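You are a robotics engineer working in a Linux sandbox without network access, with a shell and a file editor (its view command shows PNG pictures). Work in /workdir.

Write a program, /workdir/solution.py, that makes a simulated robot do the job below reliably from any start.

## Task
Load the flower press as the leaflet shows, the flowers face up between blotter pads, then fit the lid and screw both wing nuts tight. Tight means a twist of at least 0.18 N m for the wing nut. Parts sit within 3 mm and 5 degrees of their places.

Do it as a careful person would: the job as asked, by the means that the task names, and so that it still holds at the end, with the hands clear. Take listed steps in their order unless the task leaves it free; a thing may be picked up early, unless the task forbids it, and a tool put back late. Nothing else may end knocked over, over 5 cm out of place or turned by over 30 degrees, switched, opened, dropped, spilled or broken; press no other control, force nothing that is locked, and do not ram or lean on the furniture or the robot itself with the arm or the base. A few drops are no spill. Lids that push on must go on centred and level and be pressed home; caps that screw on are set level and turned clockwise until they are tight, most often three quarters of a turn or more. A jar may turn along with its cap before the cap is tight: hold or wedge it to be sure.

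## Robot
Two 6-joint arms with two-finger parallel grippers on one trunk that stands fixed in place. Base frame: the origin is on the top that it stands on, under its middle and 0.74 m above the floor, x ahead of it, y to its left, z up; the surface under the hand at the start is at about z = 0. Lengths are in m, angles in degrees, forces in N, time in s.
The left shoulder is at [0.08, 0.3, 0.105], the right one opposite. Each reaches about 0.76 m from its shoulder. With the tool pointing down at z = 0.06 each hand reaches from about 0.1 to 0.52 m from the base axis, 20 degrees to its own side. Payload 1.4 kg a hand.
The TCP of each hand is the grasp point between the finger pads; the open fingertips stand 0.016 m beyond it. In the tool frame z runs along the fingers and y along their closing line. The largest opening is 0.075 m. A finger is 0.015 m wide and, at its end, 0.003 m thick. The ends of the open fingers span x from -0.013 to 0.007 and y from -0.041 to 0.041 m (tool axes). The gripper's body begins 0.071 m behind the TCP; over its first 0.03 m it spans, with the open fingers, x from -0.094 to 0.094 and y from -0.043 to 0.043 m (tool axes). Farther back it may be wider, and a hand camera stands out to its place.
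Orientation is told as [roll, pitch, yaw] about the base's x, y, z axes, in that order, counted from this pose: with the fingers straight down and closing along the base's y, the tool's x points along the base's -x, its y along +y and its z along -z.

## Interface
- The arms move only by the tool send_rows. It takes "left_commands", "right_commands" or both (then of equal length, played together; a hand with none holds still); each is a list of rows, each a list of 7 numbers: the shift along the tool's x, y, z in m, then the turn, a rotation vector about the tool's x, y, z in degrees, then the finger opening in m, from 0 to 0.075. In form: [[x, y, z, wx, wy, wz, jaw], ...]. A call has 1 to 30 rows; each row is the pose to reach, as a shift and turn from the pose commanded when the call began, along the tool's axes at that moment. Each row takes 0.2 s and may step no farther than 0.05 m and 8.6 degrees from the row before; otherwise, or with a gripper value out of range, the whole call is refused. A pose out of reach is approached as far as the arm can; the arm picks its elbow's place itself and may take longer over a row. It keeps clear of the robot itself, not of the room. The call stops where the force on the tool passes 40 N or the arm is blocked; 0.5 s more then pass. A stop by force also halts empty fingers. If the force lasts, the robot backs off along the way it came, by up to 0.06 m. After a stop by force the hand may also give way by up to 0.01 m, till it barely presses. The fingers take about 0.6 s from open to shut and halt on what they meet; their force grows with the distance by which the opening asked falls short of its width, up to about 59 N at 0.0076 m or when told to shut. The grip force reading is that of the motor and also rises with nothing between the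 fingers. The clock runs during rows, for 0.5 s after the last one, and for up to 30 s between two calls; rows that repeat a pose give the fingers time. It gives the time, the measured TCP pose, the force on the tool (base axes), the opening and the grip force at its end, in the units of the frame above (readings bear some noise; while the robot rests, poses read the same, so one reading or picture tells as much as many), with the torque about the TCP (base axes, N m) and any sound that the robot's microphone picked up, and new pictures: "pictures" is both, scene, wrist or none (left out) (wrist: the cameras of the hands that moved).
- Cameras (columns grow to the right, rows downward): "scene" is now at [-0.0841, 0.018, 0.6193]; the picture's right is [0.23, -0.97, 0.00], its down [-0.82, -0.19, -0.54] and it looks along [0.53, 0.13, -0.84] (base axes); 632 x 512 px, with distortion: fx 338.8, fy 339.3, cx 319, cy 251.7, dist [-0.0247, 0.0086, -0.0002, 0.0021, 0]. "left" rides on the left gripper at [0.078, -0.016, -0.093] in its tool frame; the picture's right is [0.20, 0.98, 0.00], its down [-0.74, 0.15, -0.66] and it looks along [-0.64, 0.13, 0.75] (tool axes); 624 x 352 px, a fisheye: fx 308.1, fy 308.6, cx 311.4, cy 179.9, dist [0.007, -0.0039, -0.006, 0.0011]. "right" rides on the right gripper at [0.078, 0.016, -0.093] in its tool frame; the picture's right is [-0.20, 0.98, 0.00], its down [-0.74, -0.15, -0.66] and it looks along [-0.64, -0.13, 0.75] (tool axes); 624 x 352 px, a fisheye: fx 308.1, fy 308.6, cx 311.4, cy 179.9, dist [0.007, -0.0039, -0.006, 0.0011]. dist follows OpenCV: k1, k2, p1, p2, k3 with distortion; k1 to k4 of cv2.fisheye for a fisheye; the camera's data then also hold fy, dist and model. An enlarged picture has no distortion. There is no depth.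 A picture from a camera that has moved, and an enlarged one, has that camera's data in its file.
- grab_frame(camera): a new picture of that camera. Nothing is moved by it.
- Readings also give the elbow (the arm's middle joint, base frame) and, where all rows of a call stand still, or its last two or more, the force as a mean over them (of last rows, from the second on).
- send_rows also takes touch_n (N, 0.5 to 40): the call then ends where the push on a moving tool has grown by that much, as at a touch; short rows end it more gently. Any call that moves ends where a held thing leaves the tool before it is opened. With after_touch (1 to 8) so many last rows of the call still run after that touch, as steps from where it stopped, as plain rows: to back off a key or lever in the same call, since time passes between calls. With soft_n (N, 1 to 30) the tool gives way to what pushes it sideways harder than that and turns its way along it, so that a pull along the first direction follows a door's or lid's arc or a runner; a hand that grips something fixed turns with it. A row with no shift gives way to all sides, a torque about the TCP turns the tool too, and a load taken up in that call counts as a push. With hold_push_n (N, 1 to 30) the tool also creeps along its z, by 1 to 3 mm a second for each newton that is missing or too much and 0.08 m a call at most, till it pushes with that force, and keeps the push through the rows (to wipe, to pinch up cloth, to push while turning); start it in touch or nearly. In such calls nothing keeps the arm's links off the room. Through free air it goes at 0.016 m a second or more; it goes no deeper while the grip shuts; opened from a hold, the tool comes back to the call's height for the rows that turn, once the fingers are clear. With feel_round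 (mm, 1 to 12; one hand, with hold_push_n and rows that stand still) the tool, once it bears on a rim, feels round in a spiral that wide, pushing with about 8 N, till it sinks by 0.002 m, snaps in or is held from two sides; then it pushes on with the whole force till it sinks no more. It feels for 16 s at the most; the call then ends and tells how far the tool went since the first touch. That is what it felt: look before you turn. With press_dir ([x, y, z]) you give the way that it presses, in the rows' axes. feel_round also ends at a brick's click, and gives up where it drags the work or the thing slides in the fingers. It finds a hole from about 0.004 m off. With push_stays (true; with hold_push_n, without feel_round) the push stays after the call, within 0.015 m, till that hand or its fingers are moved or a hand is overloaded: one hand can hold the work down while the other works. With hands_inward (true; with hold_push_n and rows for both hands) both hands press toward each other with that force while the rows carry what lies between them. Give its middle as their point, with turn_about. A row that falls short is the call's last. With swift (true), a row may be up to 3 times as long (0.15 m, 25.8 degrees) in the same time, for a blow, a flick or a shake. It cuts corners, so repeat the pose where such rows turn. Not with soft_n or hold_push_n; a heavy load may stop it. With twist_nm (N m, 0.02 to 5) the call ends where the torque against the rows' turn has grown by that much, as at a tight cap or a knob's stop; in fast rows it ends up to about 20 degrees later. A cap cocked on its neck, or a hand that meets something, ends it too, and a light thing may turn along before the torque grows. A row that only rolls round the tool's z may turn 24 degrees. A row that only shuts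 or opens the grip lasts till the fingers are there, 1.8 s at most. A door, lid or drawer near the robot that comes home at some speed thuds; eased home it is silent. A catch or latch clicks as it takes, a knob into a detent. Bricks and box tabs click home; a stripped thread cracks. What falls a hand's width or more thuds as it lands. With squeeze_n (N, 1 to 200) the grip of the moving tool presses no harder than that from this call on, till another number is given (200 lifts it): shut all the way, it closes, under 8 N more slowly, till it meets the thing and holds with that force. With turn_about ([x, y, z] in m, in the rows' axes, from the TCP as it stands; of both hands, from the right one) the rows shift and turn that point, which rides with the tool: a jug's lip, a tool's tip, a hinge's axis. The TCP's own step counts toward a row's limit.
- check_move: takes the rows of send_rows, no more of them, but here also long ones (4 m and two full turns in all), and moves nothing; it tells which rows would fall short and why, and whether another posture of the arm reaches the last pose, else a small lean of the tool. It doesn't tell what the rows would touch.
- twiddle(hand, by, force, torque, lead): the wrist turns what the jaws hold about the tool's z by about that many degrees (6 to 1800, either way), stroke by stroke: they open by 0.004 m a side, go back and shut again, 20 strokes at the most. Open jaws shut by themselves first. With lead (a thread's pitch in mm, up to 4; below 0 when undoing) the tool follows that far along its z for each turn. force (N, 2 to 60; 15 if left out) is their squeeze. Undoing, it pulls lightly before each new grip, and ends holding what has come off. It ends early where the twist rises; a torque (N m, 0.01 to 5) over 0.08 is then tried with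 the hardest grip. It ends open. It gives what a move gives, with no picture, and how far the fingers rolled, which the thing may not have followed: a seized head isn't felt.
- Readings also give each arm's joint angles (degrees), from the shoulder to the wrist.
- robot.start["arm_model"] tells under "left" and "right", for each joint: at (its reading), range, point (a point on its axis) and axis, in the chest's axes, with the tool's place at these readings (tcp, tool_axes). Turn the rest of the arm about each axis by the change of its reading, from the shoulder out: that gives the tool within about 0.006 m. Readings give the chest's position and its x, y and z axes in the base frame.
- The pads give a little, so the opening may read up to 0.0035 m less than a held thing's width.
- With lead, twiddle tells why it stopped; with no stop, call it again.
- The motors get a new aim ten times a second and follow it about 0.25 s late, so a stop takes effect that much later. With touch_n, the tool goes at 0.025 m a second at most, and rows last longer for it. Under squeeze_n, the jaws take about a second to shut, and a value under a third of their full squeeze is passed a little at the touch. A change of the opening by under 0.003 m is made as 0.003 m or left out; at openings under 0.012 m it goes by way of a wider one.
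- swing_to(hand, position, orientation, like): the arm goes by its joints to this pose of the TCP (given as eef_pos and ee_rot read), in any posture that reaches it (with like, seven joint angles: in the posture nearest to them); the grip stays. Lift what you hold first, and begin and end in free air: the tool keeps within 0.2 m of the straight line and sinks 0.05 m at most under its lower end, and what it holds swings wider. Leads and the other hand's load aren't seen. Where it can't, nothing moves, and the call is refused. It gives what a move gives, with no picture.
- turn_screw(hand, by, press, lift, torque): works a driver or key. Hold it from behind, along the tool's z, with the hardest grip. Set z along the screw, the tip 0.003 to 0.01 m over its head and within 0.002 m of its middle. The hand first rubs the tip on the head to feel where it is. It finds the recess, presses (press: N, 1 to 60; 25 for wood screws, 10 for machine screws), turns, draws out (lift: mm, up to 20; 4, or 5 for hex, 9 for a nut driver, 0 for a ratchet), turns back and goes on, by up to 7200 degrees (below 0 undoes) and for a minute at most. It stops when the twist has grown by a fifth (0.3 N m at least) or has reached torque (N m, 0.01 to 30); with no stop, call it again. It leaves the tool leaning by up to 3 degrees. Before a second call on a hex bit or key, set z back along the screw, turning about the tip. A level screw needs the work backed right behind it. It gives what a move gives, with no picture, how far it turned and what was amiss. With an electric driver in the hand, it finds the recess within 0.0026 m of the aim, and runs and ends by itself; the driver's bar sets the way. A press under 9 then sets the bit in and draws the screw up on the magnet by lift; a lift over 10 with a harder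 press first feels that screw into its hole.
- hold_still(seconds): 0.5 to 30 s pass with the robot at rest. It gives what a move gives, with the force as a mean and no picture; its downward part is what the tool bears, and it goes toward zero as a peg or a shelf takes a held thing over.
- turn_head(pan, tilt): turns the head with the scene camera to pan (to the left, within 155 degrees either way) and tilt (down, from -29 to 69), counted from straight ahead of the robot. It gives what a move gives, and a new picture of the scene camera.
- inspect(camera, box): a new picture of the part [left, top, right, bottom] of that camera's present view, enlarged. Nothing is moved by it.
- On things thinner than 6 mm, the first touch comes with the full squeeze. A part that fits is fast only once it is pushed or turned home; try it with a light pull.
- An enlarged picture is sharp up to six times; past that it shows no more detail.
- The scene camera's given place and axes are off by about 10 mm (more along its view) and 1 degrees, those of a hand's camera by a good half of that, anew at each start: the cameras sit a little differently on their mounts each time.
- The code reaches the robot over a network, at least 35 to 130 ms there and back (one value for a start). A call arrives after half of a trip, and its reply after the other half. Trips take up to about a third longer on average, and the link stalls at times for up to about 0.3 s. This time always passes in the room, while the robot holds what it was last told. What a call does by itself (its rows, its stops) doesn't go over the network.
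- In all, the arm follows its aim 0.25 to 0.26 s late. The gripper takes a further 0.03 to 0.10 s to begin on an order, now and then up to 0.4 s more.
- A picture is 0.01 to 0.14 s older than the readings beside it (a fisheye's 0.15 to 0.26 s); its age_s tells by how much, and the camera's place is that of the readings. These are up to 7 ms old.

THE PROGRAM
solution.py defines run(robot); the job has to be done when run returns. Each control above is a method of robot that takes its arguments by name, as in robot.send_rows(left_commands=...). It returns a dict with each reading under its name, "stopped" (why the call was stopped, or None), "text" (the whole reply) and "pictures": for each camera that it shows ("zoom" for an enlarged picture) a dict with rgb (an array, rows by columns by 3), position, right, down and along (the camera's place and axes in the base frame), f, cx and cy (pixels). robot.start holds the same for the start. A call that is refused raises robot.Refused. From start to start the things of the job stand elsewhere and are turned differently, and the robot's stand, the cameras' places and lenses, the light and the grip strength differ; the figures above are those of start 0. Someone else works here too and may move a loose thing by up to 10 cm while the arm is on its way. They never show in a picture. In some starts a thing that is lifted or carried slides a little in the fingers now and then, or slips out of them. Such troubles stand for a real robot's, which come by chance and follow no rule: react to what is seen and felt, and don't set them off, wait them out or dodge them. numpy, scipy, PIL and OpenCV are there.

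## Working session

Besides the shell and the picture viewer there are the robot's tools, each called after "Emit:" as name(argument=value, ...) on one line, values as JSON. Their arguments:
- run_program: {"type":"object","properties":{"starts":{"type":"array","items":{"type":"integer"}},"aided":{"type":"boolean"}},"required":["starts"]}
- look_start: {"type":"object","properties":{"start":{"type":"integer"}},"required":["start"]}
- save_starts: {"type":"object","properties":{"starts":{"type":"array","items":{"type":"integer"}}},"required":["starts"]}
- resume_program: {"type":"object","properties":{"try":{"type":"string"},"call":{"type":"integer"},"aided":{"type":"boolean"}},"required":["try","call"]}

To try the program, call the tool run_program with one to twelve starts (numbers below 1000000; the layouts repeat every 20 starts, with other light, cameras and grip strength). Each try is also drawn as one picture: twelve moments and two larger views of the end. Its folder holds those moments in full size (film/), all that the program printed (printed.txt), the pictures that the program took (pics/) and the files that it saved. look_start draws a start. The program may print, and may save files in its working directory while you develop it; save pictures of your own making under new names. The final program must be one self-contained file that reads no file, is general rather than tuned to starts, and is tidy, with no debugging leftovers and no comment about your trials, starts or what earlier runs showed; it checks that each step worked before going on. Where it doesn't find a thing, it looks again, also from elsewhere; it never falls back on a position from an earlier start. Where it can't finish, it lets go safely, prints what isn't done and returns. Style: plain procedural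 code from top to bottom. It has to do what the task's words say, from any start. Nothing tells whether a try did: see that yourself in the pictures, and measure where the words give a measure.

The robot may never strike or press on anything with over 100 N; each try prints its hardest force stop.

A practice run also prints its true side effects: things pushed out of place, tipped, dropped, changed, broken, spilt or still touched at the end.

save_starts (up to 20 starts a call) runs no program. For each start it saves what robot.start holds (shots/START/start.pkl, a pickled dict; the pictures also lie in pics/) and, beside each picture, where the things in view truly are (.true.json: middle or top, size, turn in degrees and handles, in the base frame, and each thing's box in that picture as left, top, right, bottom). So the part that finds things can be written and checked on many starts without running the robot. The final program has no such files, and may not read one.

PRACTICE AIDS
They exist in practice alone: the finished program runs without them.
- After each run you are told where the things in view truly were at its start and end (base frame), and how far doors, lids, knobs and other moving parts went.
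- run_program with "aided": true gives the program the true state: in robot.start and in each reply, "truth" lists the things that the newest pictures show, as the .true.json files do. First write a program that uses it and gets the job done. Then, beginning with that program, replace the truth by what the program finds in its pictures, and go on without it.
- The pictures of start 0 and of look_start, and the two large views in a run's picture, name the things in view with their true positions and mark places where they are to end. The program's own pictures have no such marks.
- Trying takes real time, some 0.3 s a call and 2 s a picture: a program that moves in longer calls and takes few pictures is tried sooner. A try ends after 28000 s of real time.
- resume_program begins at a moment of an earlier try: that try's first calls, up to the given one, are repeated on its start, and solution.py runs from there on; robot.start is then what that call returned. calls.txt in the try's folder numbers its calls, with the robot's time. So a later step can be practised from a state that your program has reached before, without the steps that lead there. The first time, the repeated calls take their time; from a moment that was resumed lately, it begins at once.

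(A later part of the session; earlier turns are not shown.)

Emit:
run_program(starts=[0], aided=true)

```text
start 0: the program ran to its end; ended at 3 s after 10 calls; force stops 0; side effects: none; picture: runs/002_start0/film.png
truly, at the start (base frame, m): press base middle [0.327, 0.12, 0.052], turned -90.0 degrees; blotter pad middle [0.191, 0.36, 0.019], turned -90.0 degrees; yellow chrysanthemum head middle [0.218, -0.026, 0.013], turned 138.0 degrees; yellow chrysanthemum head middle [0.493, -0.238, 0.008], turned -89.0 degrees; yellow chrysanthemum head middle [0.149, 0.006, 0.011], turned -134.0 degrees; blotter pad middle [0.275, 0.36, 0.019], turned -90.0 degrees; purple aster head middle [0.377, -0.24, 0.009], turned 158.0 degrees; purple aster head middle [0.335, -0.025, 0.013], turned -74.0 degrees; purple aster head middle [0.478, -0.151, 0.013], turned -167.0 degrees; blotter pad middle [0.359, 0.36, 0.019], turned -90.0 degrees; pink daisy head middle [0.385, -0.174, 0.013], turned -83.0 degrees; pink daisy head middle [0.322, -0.117, 0.013], turned 149.0 degrees; pink daisy head middle [0.418, -0.074, 0.013], turned 89.0 degrees; blotter pad middle [0.443, 0.36, 0.019], turned -90.0 degrees; press lid middle [0.439, 0.12, 0.014], turned -90.0 degrees; wing nut middle [0.219, 0.153, 0.017], turned -133.0 degrees
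truly, at the end (base frame, m): press base middle [0.327, 0.12, 0.052], turned -90.0 degrees; blotter pad middle [0.191, 0.36, 0.019], turned -90.0 degrees; yellow chrysanthemum head middle [0.218, -0.026, 0.013], turned 138.0 degrees; yellow chrysanthemum head middle [0.493, -0.238, 0.008], turned -89.0 degrees; yellow chrysanthemum head middle [0.149, 0.006, 0.011], turned -134.0 degrees; blotter pad middle [0.275, 0.36, 0.019], turned -90.0 degrees; purple aster head middle [0.377, -0.24, 0.009], turned 158.0 degrees; purple aster head middle [0.335, -0.025, 0.013], turned -74.0 degrees; purple aster head middle [0.478, -0.151, 0.013], turned -167.0 degrees; blotter pad middle [0.359, 0.36, 0.019], turned -90.0 degrees; pink daisy head middle [0.385, -0.174, 0.013], turned -83.0 degrees; pink daisy head middle [0.322, -0.117, 0.013], turned 149.0 degrees; pink daisy head middle [0.418, -0.074, 0.013], turned 89.0 degrees; blotter pad middle [0.443, 0.36, 0.019], turned -90.0 degrees; press lid middle [0.439, 0.12, 0.014], turned -90.0 degrees; wing nut middle [0.219, 0.153, 0.017], turned -133.0 degrees
chest position', 'chest axes', 'head pan, tilt', 'truth', 'pictures'])
taken
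2.72 times; it has an f, cx and cy of its own {'position': array([-0.0841,  0.018 ,  0.6193]), 'right': array([ 0.231, -0.973,  0.   ]), 'down': array([-0.817 , -0.1939, -0.543 ]), 'along': array([ 0.5284,  0.1254, -0.8397]), 'f': 920.8, 'cx': 245.8, 'cy': 643.6, 'age_s': 0.034, 'rgb': (511, 632, 3)}
5.57 times; it has an f, cx and cy of its own {'position': array([-0.0841,  0.018 ,  0.6193]), 'right': array([ 0.231, -0.973,  0.   ]), 'down': array([-0.817 , -0.1939, -0.543 ]), 'along': array([ 0.5284,  0.1254, -0.8397]), 'f': 1886.1, 'cx': 452.7, 'cy': 1188.7, 'age_s': 0.037, 'rgb': (511, 632, 3)}
5.23 times; it has an f, cx and cy of its own {'position': array([-0.0841,  0.018 ,  0.6193]), 'right': array([ 0.231, -0.973,  0.   ]), 'down': array([-0.817 , -0.1939, -0.543 ]), 'along': array([ 0.5284,  0.1254, -0.8397]), 'f': 1771.3, 'cx': -56.8, 'cy': 1078.5, 'age_s': 0.027, 'rgb': (511, 632, 3)}
5.62 times; it has an f, cx and cy of its own {'position': array([-0.0841,  0.018 ,  0.6193]), 'right': array([ 0.231, -0.973,  0.   ]), 'down': array([-0.817 , -0.1939, -0.543 ]), 'along': array([ 0.5284,  0.1254, -0.8397]), 'f': 1905.3, 'cx': 481.0, 'cy': 857.4, 'age_s': 0.05, 'rgb': (511, 632, 3)}
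5.25 times; it has an f, cx and cy of its own {'position': array([-0.0841,  0.018 ,  0.6193]), 'right': array([ 0.231, -0.973,  0.   ]), 'down': array([-0.817 , -0.1939, -0.543 ]), 'along': array([ 0.5284,  0.1254, -0.8397]), 'f': 1777.4, 'cx': -5.0, 'cy': 737.2, 'age_s': 0.043, 'rgb': (511, 632, 3)}
5.05 times; it has an f, cx and cy of its own {'position': array([-0.0841,  0.018 ,  0.6193]), 'right': array([ 0.231, -0.973,  0.   ]), 'down': array([-0.817 , -0.1939, -0.543 ]), 'along': array([ 0.5284,  0.1254, -0.8397]), 'f': 1709.5, 'cx': 324.2, 'cy': 440.9, 'age_s': 0.036, 'rgb': (511, 632, 3)}
7.01 times; it has an f, cx and cy of its own {'position': array([-0.0841,  0.018 ,  0.6193]), 'right': array([ 0.231, -0.973,  0.   ]), 'down': array([-0.817 , -0.1939, -0.543 ]), 'along': array([ 0.5284,  0.1254, -0.8397]), 'f': 2375.4, 'cx': 414.5, 'cy': 126.9, 'age_s': 0.025, 'rgb': (511, 632, 3)}
3.63 times; it has an f, cx and cy of its own {'position': array([-0.0841,  0.018 ,  0.6193]), 'right': array([ 0.231, -0.973,  0.   ]), 'down': array([-0.817 , -0.1939, -0.543 ]), 'along': array([ 0.5284,  0.1254, -0.8397]), 'f': 1228.2, 'cx': 659.4, 'cy': 371.1, 'age_s': 0.028, 'rgb': (511, 632, 3)}
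```

```bash
cd /workdir && ls -R runs/002_start0 | head -70; cat runs/002_start0/printed.txt | head -40; cat runs/002_start0/calls.txt
```

```text
runs/002_start0:
calls.txt
film
film.png
pics
printed.txt
solution.py

runs/002_start0/film:
00_0s.png
01_0s.png
02_0s.png
03_2s.png
04_2s.png
05_2s.png
06_2s.png
07_2s.png
08_2s.png
09_3s.png
10_3s.png
11_3s.png

runs/002_start0/pics:
000_left.json
000_left.png
000_right.json
000_right.png
000_scene.json
000_scene.png
002_scene.json
002_scene.png
003_zoom.json
003_zoom.png
004_zoom.json
004_zoom.png
005_zoom.json
005_zoom.png
006_zoom.json
006_zoom.png
007_zoom.json
007_zoom.png
008_zoom.json
008_zoom.png
009_zoom.json
009_zoom.png
010_zoom.json
010_zoom.png
time: 1.6
left_eef_pos: [0.3564, 0.3783, 0.153]
left_ee_rot: [-1.3, 1.8, 1.3]
left_contact_force: [-0.8, -0.5, -3.8]
left_wrist_torque: [0.05, -0.07, 0.08]
left_width: 0.0749
left_grasp_force: 0.1
left_joint angles: [-13.6, 19.6, 0.0, 75.4, 87.0, 89.1, -12.3]
left_elbow: [0.1659, 0.3259, 0.3541]
left hand out of reach, approached as far as the arm can: row 5 (row 5: joint 4 at its end (1 is at the shoulder); short by 0.016 m and 0.0 degrees)
right_eef_pos: [0.401, -0.2919, 0.1229]
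right_ee_rot: [1.2, 0.0, -0.4]
right_contact_force: [-0.1, -0.7, 0.4]
right_wrist_torque: [-0.01, -0.02, 0.01]
right_width: 0.0749
right_grasp_force: 0.0
right_joint angles: [0.7, 25.5, 0.0, 73.7, 80.8, 88.8, 1.0]
right_elbow: [0.194, -0.298, 0.343]
left joints allow a turn about the tool's z of: [110.0, -140.0]
chest position: [0.0, -0.0001, 0.1049]
chest axes: [[1.0, 0.0, 0.0], [0.0, 1.0, 0.0], [0.0, 0.0, 1.0]]
head pan, tilt: [13.4, 57.1]
dict_keys(['stopped', 'text', 'time', 'left_eef_pos', 'left_ee_rot', 'left_contact_force', 'left_wrist_torque', 'left_width', 'left_grasp_force', 'left_joint angles', 'left_elbow', 'left hand out of reach, approached as far as the arm can', 'right_eef_pos', 'right_ee_rot', 'right_contact_force', 'right_wrist_torque', 'right_width', 'right_grasp_force', 'right_joint angles', 'right_elbow', "left joints allow a turn about the tool's z of", 'chest position', 'chest axes', 'head pan, tilt', 'truth', 'pictures'])
taken
2.72 times; it has an f, cx and cy of its own {'position': array([-0.0841,  0.018 ,  0.6193]), 'right': array([ 0.231, -0.973,  0.   ]), 'down': array([-0.817 , -0.1939, -0.543 ]), 'along': array([ 0.5284,  0.1254, -0.8397]), 'f': 920.8, 'cx': 245.8, 'cy': 643.6, 'age_s': 0.034, 'rgb': (511, 632, 3)}
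5.57 times; it has an f, cx and cy of its own {'position': array([-0.0841,  0.018 ,  0.6193]), 'right': array([ 0.231, -0.973,  0.   ]), 'down': array([-0.817 , -0.1939, -0.543 ]), 'along': array([ 0.5284,  0.1254, -0.8397]), 'f': 1886.1, 'cx': 452.7, 'cy': 1188.7, 'age_s': 0.037, 'rgb': (511, 632, 3)}
5.23 times; it has an f, cx and cy of its own {'position': array([-0.0841,  0.018 ,  0.6193]), 'right': array([ 0.231, -0.973,  0.   ]), 'down': array([-0.817 , -0.1939, -0.543 ]), 'along': array([ 0.5284,  0.1254, -0.8397]), 'f': 1771.3, 'cx': -56.8, 'cy': 1078.5, 'age_s': 0.027, 'rgb': (511, 632, 3)}
5.62 times; it has an f, cx and cy of its own {'position': array([-0.0841,  0.018 ,  0.6193]), 'right': array([ 0.231, -0.973,  0.   ]), 'down': array([-0.817 , -0.1939, -0.543 ]), 'along': array([ 0.5284,  0.1254, -0.8397]), 'f': 1905.3, 'cx': 481.0, 'cy': 857.4, 'age_s': 0.05, 'rgb': (511, 632, 3)}
5.25 times; it has an f, cx and cy of its own {'position': array([-0.0841,  0.018 ,  0.6193]), 'right': array([ 0.231, -0.973,  0.   ]), 'down': array([-0.817 , -0.1939, -0.543 ]), 'along': array([ 0.5284,  0.1254, -0.8397]), 'f': 1777.4, 'cx': -5.0, 'cy': 737.2, 'age_s': 0.043, 'rgb': (511, 632, 3)}
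5.05 times; it has an f, cx and cy of its own {'position': array([-0.0841,  0.018 ,  0.6193]), 'right': array([ 0.231, -0.973,  0.   ]), 'down': array([-0.817 , -0.1939, -0.543 ]), 'along': array([ 0.5284,  0.1254, -0.8397]), 'f': 1709.5, 'cx': 324.2, 'cy': 440.9, 'age_s': 0.036, 'rgb': (511, 632, 3)}
7.01 times; it has an f, cx and cy of its own {'position': array([-0.0841,  0.018 ,  0.6193]), 'right': array([ 0.231, -0.973,  0.   ]), 'down': array([-0.817 , -0.1939, -0.543 ]), 'along': array([ 0.5284,  0.1254, -0.8397]), 'f': 2375.4, 'cx': 414.5, 'cy': 126.9, 'age_s': 0.025, 'rgb': (511, 632, 3)}
3.63 times; it has an f, cx and cy of its own {'position': array([-0.0841,  0.018 ,  0.6193]), 'right': array([ 0.231, -0.973,  0.   ]), 'down': array([-0.817 , -0.1939, -0.543 ]), 'along': array([ 0.5284,  0.1254, -0.8397]), 'f': 1228.2, 'cx': 659.4, 'cy': 371.1, 'age_s': 0.028, 'rgb': (511, 632, 3)}
1 1.6 s send_rows
2 1.8 s grab_frame
3 2.0 s inspect
4 2.1 s inspect
5 2.3 s inspect
6 2.5 s inspect
7 2.7 s inspect
8 2.8 s inspect
9 3.0 s inspect
10 3.2 s inspect
```

```bash
cd /workdir && cat > mont.py <<'EOF'
import sys, cv2, numpy as np
# usage: mont.py out cols [scale] files...
out=sys.argv[1]; cols=int(sys.argv[2]); sc=float(sys.argv[3]); fs=sys.argv[4:]
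ims=[]
for f in fs:
    im=cv2.imread(f)
    if sc!=1: im=cv2.resize(im,None,fx=sc,fy=sc,interpolation=cv2.INTER_AREA if sc<1 else cv2.INTER_CUBIC)
    cv2.putText(im,'/'.join(f.split('/')[-3:]).replace('pics/','').replace('.png',''),(3,12),0,0.4,(0,255,0),1)
    ims.append(im)
H=max(i.shape[0] for i in ims); W=max(i.shape[1] for i in ims)
rows=(len(ims)+cols-1)//cols
M=np.zeros((rows*H,cols*W,3),np.uint8)
for k,im in enumerate(ims):
    M[k//cols*H:k//cols*H+im.shape[0],k%cols*W:k%cols*W+im.shape[1]]=im
cv2.imwrite(out,M)
EOF
python3 mont.py tmp/a.png 2 1.4 runs/002_start0/pics/00[4-7]_zoom.png; python3 mont.py tmp/b.png 2 1 runs/002_start0/pics/00[389]_zoom.png runs/002_start0/pics/010_zoom.png
```

```text
(no output)
```

View /workdir/tmp/a.png

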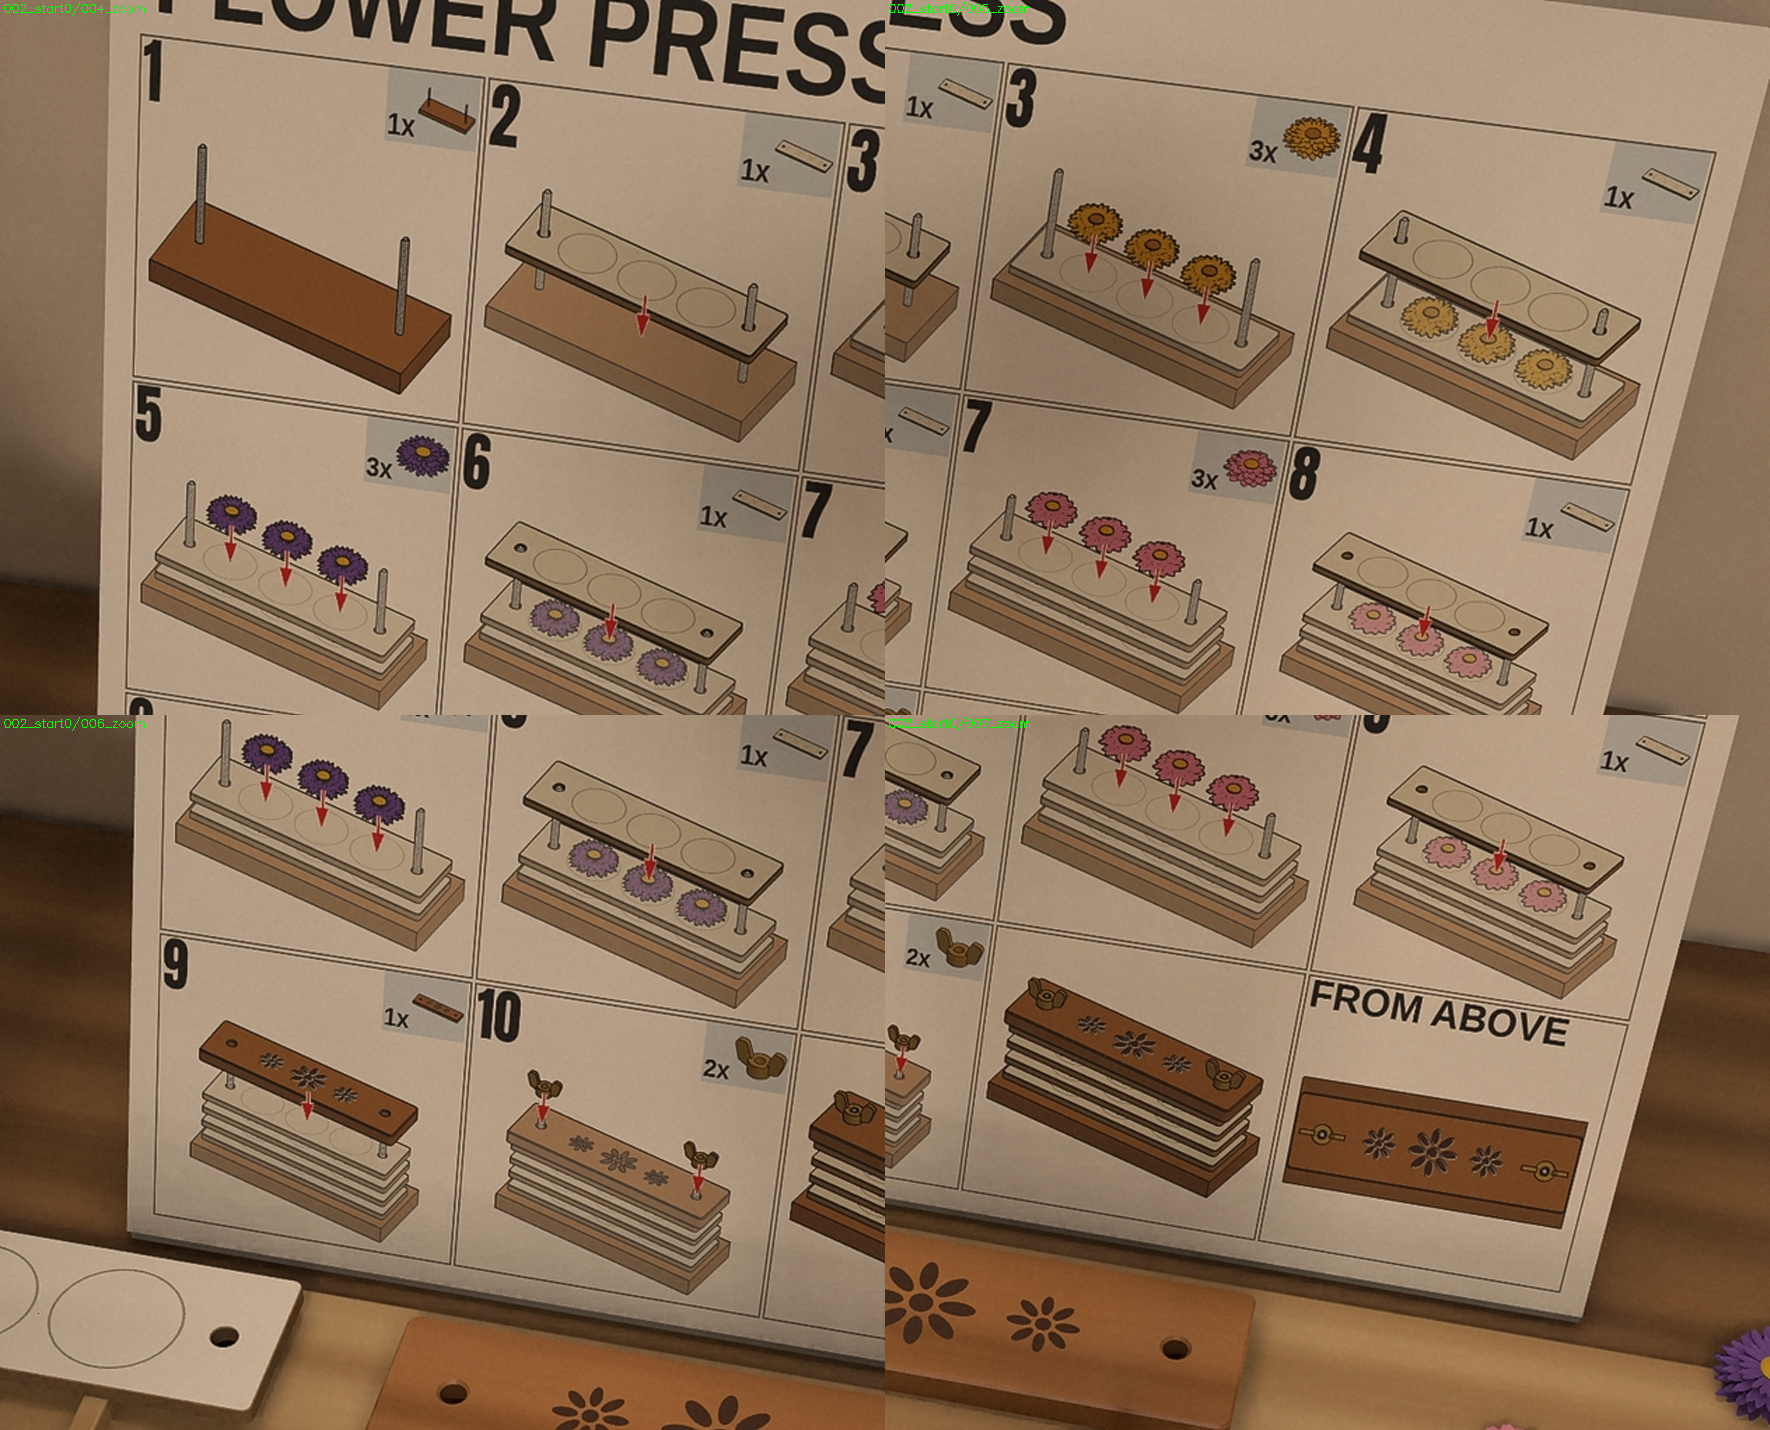

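View /workdir/tmp/b.png

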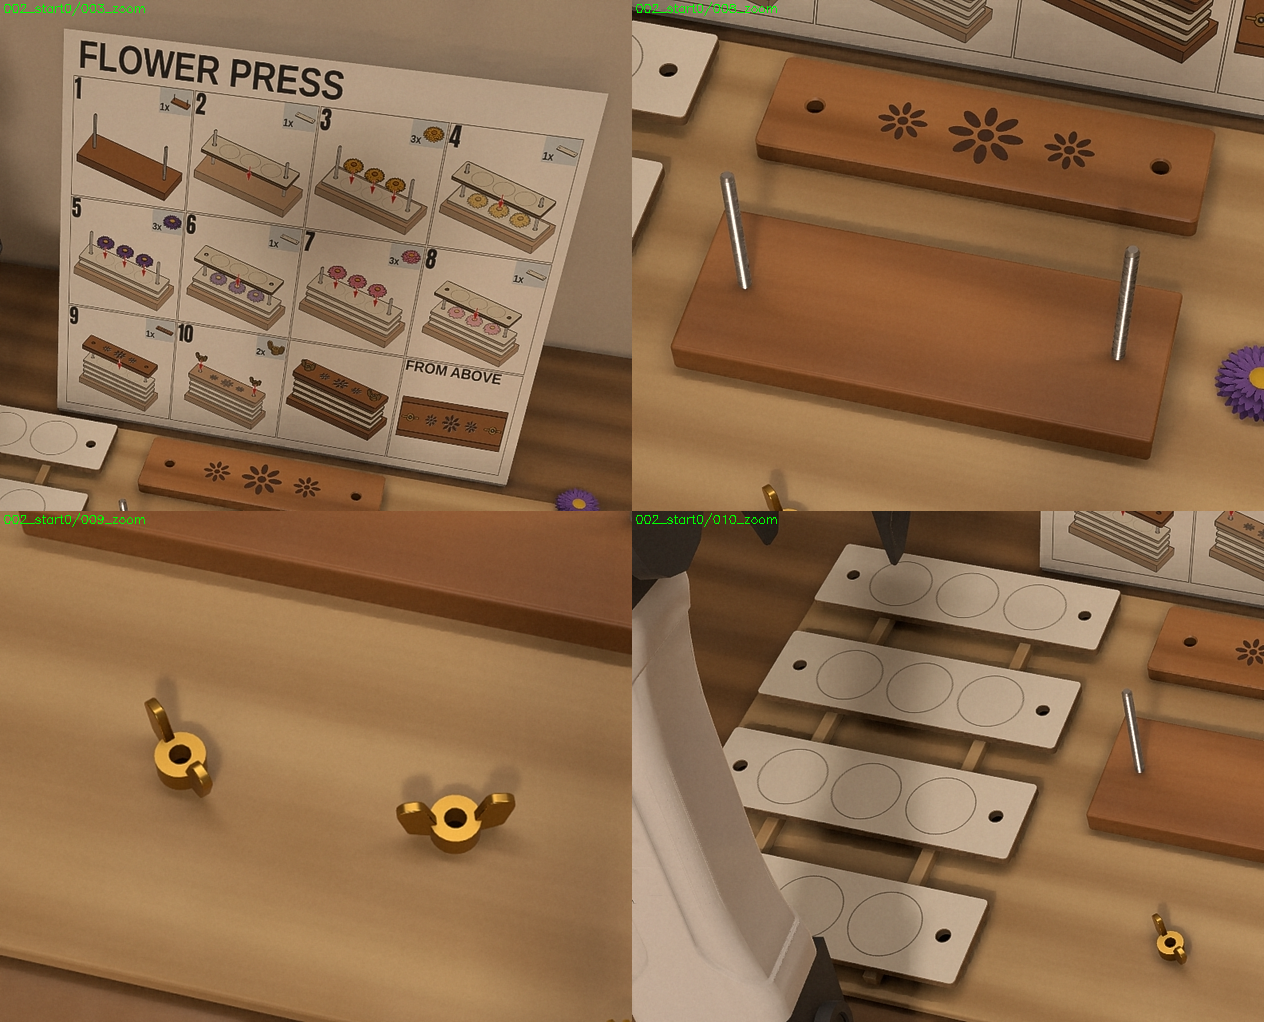

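```bash
cd /workdir
cat > kin.py <<'EOF'
import numpy as np
from scipy.spatial.transform import Rotation as Rot
R0 = np.diag([-1.0, 1.0, -1.0])
def rv(v): return Rot.from_rotvec(v).as_matrix()
def logR(R): return Rot.from_matrix(R).as_rotvec()
def rpy2R(rpy): return Rot.from_euler('xyz', rpy, degrees=True).as_matrix() @ R0
def R2rpy(R): return Rot.from_matrix(R @ R0).as_euler('xyz', degrees=True)
def pose(R, p):
    T = np.eye(4); T[:3, :3] = R; T[:3, 3] = p; return T
def inv(T):
    return pose(T[:3, :3].T, -T[:3, :3].T @ T[:3, 3])
def meas(r, h): return pose(rpy2R(r[h+'_ee_rot']), r[h+'_eef_pos'])
def joints(r, h): return np.radians(np.array(r[h+'_joint angles'])[[0,1,3,4,5,6]])
class Arm:
    def __init__(s, start, h):
        m = start['arm_model'][h]; k = [0,1,3,4,5,6]
        s.q0 = np.radians(np.array(m['at'])[k]); s.lim = np.radians(np.array(m['range'])[k])
        s.pt = np.array(m['point'])[k] + start['chest position']
        s.ax = np.array(m['axis'])[k]; s.ax /= np.linalg.norm(s.ax, axis=1)[:, None]
        U, _, V = np.linalg.svd(np.array(m['tool_axes']).T)
        s.T0 = pose(U @ V, np.array(m['tcp']) + start['chest position'])
    def fk(s, q, jac=False):
        T = np.eye(4); P = []; A = []
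        for p, a, d in zip(s.pt, s.ax, q - s.q0):
            P.append(T[:3, :3] @ p + T[:3, 3]); A.append(T[:3, :3] @ a)
            R = rv(a * d); T = T @ pose(R, p - R @ p)
        T = T @ s.T0
        if not jac: return T
        A = np.array(A); P = np.array(P)
        return T, np.vstack([np.cross(A, T[:3, 3] - P).T, A.T])
    def ik(s, T, q):
        q = np.array(q, float)
        for _ in range(60):
            F, J = s.fk(q, True)
            e = np.r_[T[:3, 3] - F[:3, 3], logR(T[:3, :3] @ F[:3, :3].T)]
            if np.abs(e).max() < 1e-7: break
            d = np.linalg.solve(J.T @ J + 1e-6*np.eye(6), J.T @ e)
            q += d * min(1, 0.3/np.abs(d).max())
        return q, np.abs(e).max()
def camT(p): 
    U,_,V=np.linalg.svd(np.array([p['right'], p['down'], p['along']]).T)
    return pose(U@V, p['position'])
def project(p, X):
    """camera-frame points -> pixels"""
    X = np.asarray(X, float); x, y, z = X[..., 0], X[..., 1], X[..., 2]
    if p.get('model') == 'fisheye':
        r = np.hypot(x, y) + 1e-12; t = np.arctan2(r, z); k = p['dist']; t2 = t*t
        d = t*(1 + t2*(k[0] + t2*(k[1] + t2*(k[2] + t2*k[3]))))/r
        u, v = x*d, y*d
    else:
        u, v = x/z, y/z
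        if 'dist' in p:
            k1, k2, p1, p2, k3 = p['dist']; r2 = u*u + v*v; s = 1 + r2*(k1 + r2*(k2 + r2*k3))
            u, v = u*s + 2*p1*u*v + p2*(r2 + 2*u*u), v*s + p1*(r2 + 2*v*v) + 2*p2*u*v
    return np.stack([p['cx'] + p['f']*u, p['cy'] + p.get('fy', p['f'])*v], -1)
def rays(p, uv):
    uv = np.asarray(uv, float); u = (uv[..., 0]-p['cx'])/p['f']; v = (uv[..., 1]-p['cy'])/p.get('fy', p['f'])
    if p.get('model') == 'fisheye':
        d = np.hypot(u, v) + 1e-12; t = d.copy(); k = p['dist']
        for _ in range(8):
            t2 = t*t; t = d/(1 + t2*(k[0] + t2*(k[1] + t2*(k[2] + t2*k[3]))))
        return np.stack([u/d*np.sin(t), v/d*np.sin(t), np.cos(t)], -1)
    x, y = u, v
    if 'dist' in p:
        k1, k2, p1, p2, k3 = p['dist']
        for _ in range(8):
            r2 = x*x + y*y; s = 1 + r2*(k1 + r2*(k2 + r2*k3))
            x, y = (u - 2*p1*x*y - p2*(r2 + 2*x*x))/s, (v - p1*(r2 + 2*y*y) - 2*p2*x*y)/s
    D = np.stack([x, y, np.ones_like(x)], -1)
    return D/np.linalg.norm(D, axis=-1, keepdims=True)
def app(T, X): return np.asarray(X) @ T[:3, :3].T + T[:3, 3]
EOF
cat > solution.py <<'EOF'
import numpy as np, cv2, pickle, sys, os
sys.path.insert(0,'/workdir')
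from kin import *
def run(robot):
    print(os.getcwd(), os.listdir('.'))
    log=[]
    C={h:meas(robot.start,h) for h in ['left','right']}
    def go(h,T,jaw=0.075,pic=None,hold=0,tag='',step=0.03):
        D=inv(C[h])@T; w=logR(D[:3,:3]); n=int(max(1,np.ceil(np.linalg.norm(D[:3,3])/step),np.ceil(np.degrees(np.linalg.norm(w))/8)))
        rows=[[*(D[:3,3]*i/n),*np.degrees(w*i/n),jaw] for i in range(1,n+1)]
        rows+= [rows[-1]]*hold
        kw={h+'_commands':[[float(x) for x in r] for r in rows]}
        if pic: kw['pictures']=pic
        r=robot.send_rows(**kw); C[h]=T
        M=meas(r,h)
        print(tag,np.round(T[:3,3],4),np.round((M[:3,3]-T[:3,3])*1000,1),np.round(np.degrees(logR(M[:3,:3]@T[:3,:3].T)),1),r[h+'_contact_force'],r[h+'_wrist_torque'],r['stopped'],[k for k in r if 'reach' in k])
        log.append((tag,h,T,r)); return r
    log.append(('start','left',C['left'],robot.start))
    P=lambda x,y,z,yaw=-90,roll=0,pitch=0: pose(rpy2R([roll,pitch,yaw]),[x,y,z])
    go('left',P(0.33,0.3,0.125,-45),tag='a')
    go('left',P(0.33,0.25,0.125),tag='a')
    for ax in range(3):
        for d in [2,4,6,8,10,12,10,8,6,4,2,0,-2,-4,-6,-8,-6,-4,-2,0]:
            p=np.array([0.33,0.25,0.125]); p[ax]+=d*0.001
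            go('left',P(*p),tag='ax%d %d'%(ax,d))
    for d in [1,2,3,4,3,2,1,0,-1,-2,-3,0]:
        go('left',P(0.33,0.25,0.125,-90+d),tag='yaw %d'%d)
    for i in range(3): go('left',P(0.33,0.25,0.125),hold=5,tag='hold')
    for (x,y,z,yaw) in [(0.33,0.36,0.11,-90),(0.36,0.36,0.08,-90),(0.36,0.34,0.06,-90),(0.275,0.36,0.08,-90),(0.275,0.38,0.12,-60),(0.3,0.36,0.12,0),(0.36,0.36,0.12,45),(0.36,0.38,0.1,90),(0.44,0.36,0.1,90),(0.4,0.33,0.12,0),(0.44,0.33,0.1,-90),(0.4,0.25,0.13,-90),(0.327,0.14,0.135,-90),(0.42,0.14,0.13,-90),(0.33,0.2,0.135,-90),(0.23,0.17,0.1,-90),(0.22,0.15,0.06,-60),(0.25,0.0,0.1,-90),(0.335,-0.025,0.06,-90)]:
        go('left',P(x,y,z,yaw),pic='wrist',hold=1,tag='pic')
    for j in [0.06,0.04,0.02,0.0]:
        go('left',P(0.335,-0.025,0.06,-90),jaw=j,pic='wrist',hold=5,tag='jaw')
    pickle.dump(log,open('log.pkl','wb'))
EOF
```

```text
(no output)
```

Emit:
run_program(starts=[0])

```text
start 0: the program ran to its end; ended at 116 s after 100 calls; force stops 0; side effects: none; picture: runs/003_start0/film.png
truly, at the start (base frame, m): press base middle [0.327, 0.12, 0.052], turned -90.0 degrees; blotter pad middle [0.191, 0.36, 0.019], turned -90.0 degrees; yellow chrysanthemum head middle [0.218, -0.026, 0.013], turned 138.0 degrees; yellow chrysanthemum head middle [0.493, -0.238, 0.008], turned -89.0 degrees; yellow chrysanthemum head middle [0.149, 0.006, 0.011], turned -134.0 degrees; blotter pad middle [0.275, 0.36, 0.019], turned -90.0 degrees; purple aster head middle [0.377, -0.24, 0.009], turned 158.0 degrees; purple aster head middle [0.335, -0.025, 0.013], turned -74.0 degrees; purple aster head middle [0.478, -0.151, 0.013], turned -167.0 degrees; blotter pad middle [0.359, 0.36, 0.019], turned -90.0 degrees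; pink daisy head middle [0.385, -0.174, 0.013], turned -83.0 degrees; pink daisy head middle [0.322, -0.117, 0.013], turned 149.0 degrees; pink daisy head middle [0.418, -0.074, 0.013], turned 89.0 degrees; blotter pad middle [0.443, 0.36, 0.019], turned -90.0 degrees; press lid middle [0.439, 0.12, 0.014], turned -90.0 degrees; wing nut middle [0.219, 0.153, 0.017], turned -133.0 degrees
truly, at the end (base frame, m): press base middle [0.327, 0.12, 0.052], turned -90.0 degrees; blotter pad middle [0.191, 0.36, 0.019], turned -90.0 degrees; yellow chrysanthemum head middle [0.218, -0.026, 0.013], turned 138.0 degrees; yellow chrysanthemum head middle [0.493, -0.238, 0.008], turned -89.0 degrees; yellow chrysanthemum head middle [0.149, 0.006, 0.011], turned -134.0 degrees; blotter pad middle [0.275, 0.36, 0.019], turned -90.0 degrees; purple aster head middle [0.377, -0.24, 0.009], turned 158.0 degrees; purple aster head middle [0.335, -0.025, 0.013], turned -74.0 degrees; purple aster head middle [0.478, -0.151, 0.013], turned -167.0 degrees; blotter pad middle [0.359, 0.36, 0.019], turned -90.0 degrees; pink daisy head middle [0.385, -0.174, 0.013], turned -83.0 degrees; pink daisy head middle [0.322, -0.117, 0.013], turned 149.0 degrees; pink daisy head middle [0.418, -0.074, 0.013], turned 89.0 degrees; blotter pad middle [0.443, 0.36, 0.019], turned -90.0 degrees; press lid middle [0.439, 0.12, 0.014], turned -90.0 degrees; wing nut middle [0.219, 0.153, 0.017], turned -133.0 degrees
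.4] [-0.07, -0.02, -0.07] None []
hold [0.33  0.25  0.125] [ 0.4 -3.3 -3. ] [-0.7  0.1 -1.1] [-2.0, 0.7, -2.2] [-0.05, -0.07, -0.11] None []
pic [0.33 0.36 0.11] [-1.3 -3.6 -3.2] [-0.5  1.2  0.8] [6.1, -2.1, 2.5] [-0.06, 0.14, 0.08] None []
pic [0.36 0.36 0.08] [-5.5 -2.4  2.9] [-0.5  0.2  0.4] [-2.6, -0.8, 1.1] [-0.05, 0.07, 0.05] None []
pic [0.36 0.34 0.06] [0.5 0.6 7.3] [-0.5 -0.7 -0.6] [-0.2, 1.8, 3.1] [-0.05, 0.06, -0.08] None []
pic [0.275 0.36  0.08 ] [ 7.9 -2.1  1.2] [-0.4 -1.1  0.5] [4.6, -1.9, 1.4] [0.0, -0.11, 0.08] None []
pic [0.275 0.38  0.12 ] [ 0.8 -3.2 -3.4] [-0.3 -0.5 -1.8] [-3.9, -2.6, -2.7] [-0.01, -0.09, -0.05] None []
pic [0.3  0.36 0.12] [-2.3 -3.4 -0.7] [-0.4 -0.1 -1.8] [-5.7, -2.2, -4.3] [-0.07, -0.04, -0.07] None []
pic [0.36 0.36 0.12] [-0.9 -4.  -1. ] [-0.2 -0.8 -2. ] [-6.4, -2.8, -3.1] [0.0, -0.08, -0.08] None []
pic [0.36 0.38 0.1 ] [ 0.4 -4.5 -3.9] [-1.   1.3 -1.9] [6.3, 1.8, 1.9] [-0.08, 0.06, -0.08] None []
pic [0.44 0.36 0.1 ] [-0.4  1.7  2.5] [-0.1 -1.3 -0.8] [-9.0, -2.0, -3.1] [-0.05, -0.11, -0.07] None []
pic [0.4  0.33 0.12] [ 6.9  0.9 -7. ] [-0.5 -0.   1.8] [8.8, 1.5, 3.1] [-0.06, 0.0, 0.09] None []
pic [0.44 0.33 0.1 ] [-0.4  2.1 -7.5] [-0.4  2.   1.9] [8.4, -0.4, 2.0] [-0.05, 0.1, 0.06] None []
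pic [0.4  0.25 0.13] [ 9.2 -2.6 -6.7] [-0.6  0.2 -0.7] [7.0, -0.1, 1.5] [-0.08, -0.07, -0.05] None []
pic [0.327 0.14  0.135] [ 5.4 -4.3 -6.5] [-0.4  0.7 -0.8] [4.4, -3.0, 0.7] [-0.08, -0.01, -0.08] None []
pic [0.42 0.14 0.13] [-2.1 -3.9  2.8] [-1.1 -0.6  0.7] [-10.1, 4.5, -4.6] [-0.1, -0.03, 0.09] None []
pic [0.33  0.2   0.135] [-2.8 -5.6 -0.1] [0.2 1.7 0.4] [4.4, -4.0, 3.2] [0.0, 0.1, 0.04] None []
pic [0.23 0.17 0.1 ] [-0.2 -0.5 -0.3] [ 0.5  1.6 -0.6] [4.0, -2.4, 1.4] [0.03, 0.12, -0.1] None []
pic [0.22 0.15 0.06] [ 0.9 -0.7  6.3] [-0.9  0.1 -1. ] [1.2, -0.3, 2.1] [0.03, 0.14, -0.09] None []
pic [0.25 0.   0.1 ] [-0.9 -0.   1.2] [-1.4 -0.   1.6] [-3.6, 8.2, -3.4] [-0.09, -0.01, 0.09] None []
pic [ 0.335 -0.025  0.06 ] [-3.8 -4.4  2.7] [-1.2 -0.1  0.6] [-7.7, 9.5, -2.0] [-0.1, 0.0, 0.08] None []
jaw [ 0.335 -0.025  0.06 ] [-3.6 -4.1  2.9] [-1.2 -0.1  0.5] [-6.2, 6.6, -2.4] [-0.07, -0.07, 0.13] None []
jaw [ 0.335 -0.025  0.06 ] [-3.3 -4.2  3. ] [-1.2 -0.1  0.4] [-7.1, 6.8, -1.9] [-0.09, -0.04, 0.07] None []
jaw [ 0.335 -0.025  0.06 ] [-2.8 -4.3  3.1] [-1.2 -0.1  0.4] [-6.0, 5.9, -2.7] [-0.08, -0.01, 0.05] None []
jaw [ 0.335 -0.025  0.06 ] [-2.7 -4.2  4.8] [-1.2 -0.1  0.4] [-7.8, 9.0, -3.3] [-0.12, -0.01, 0.07] None []
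```

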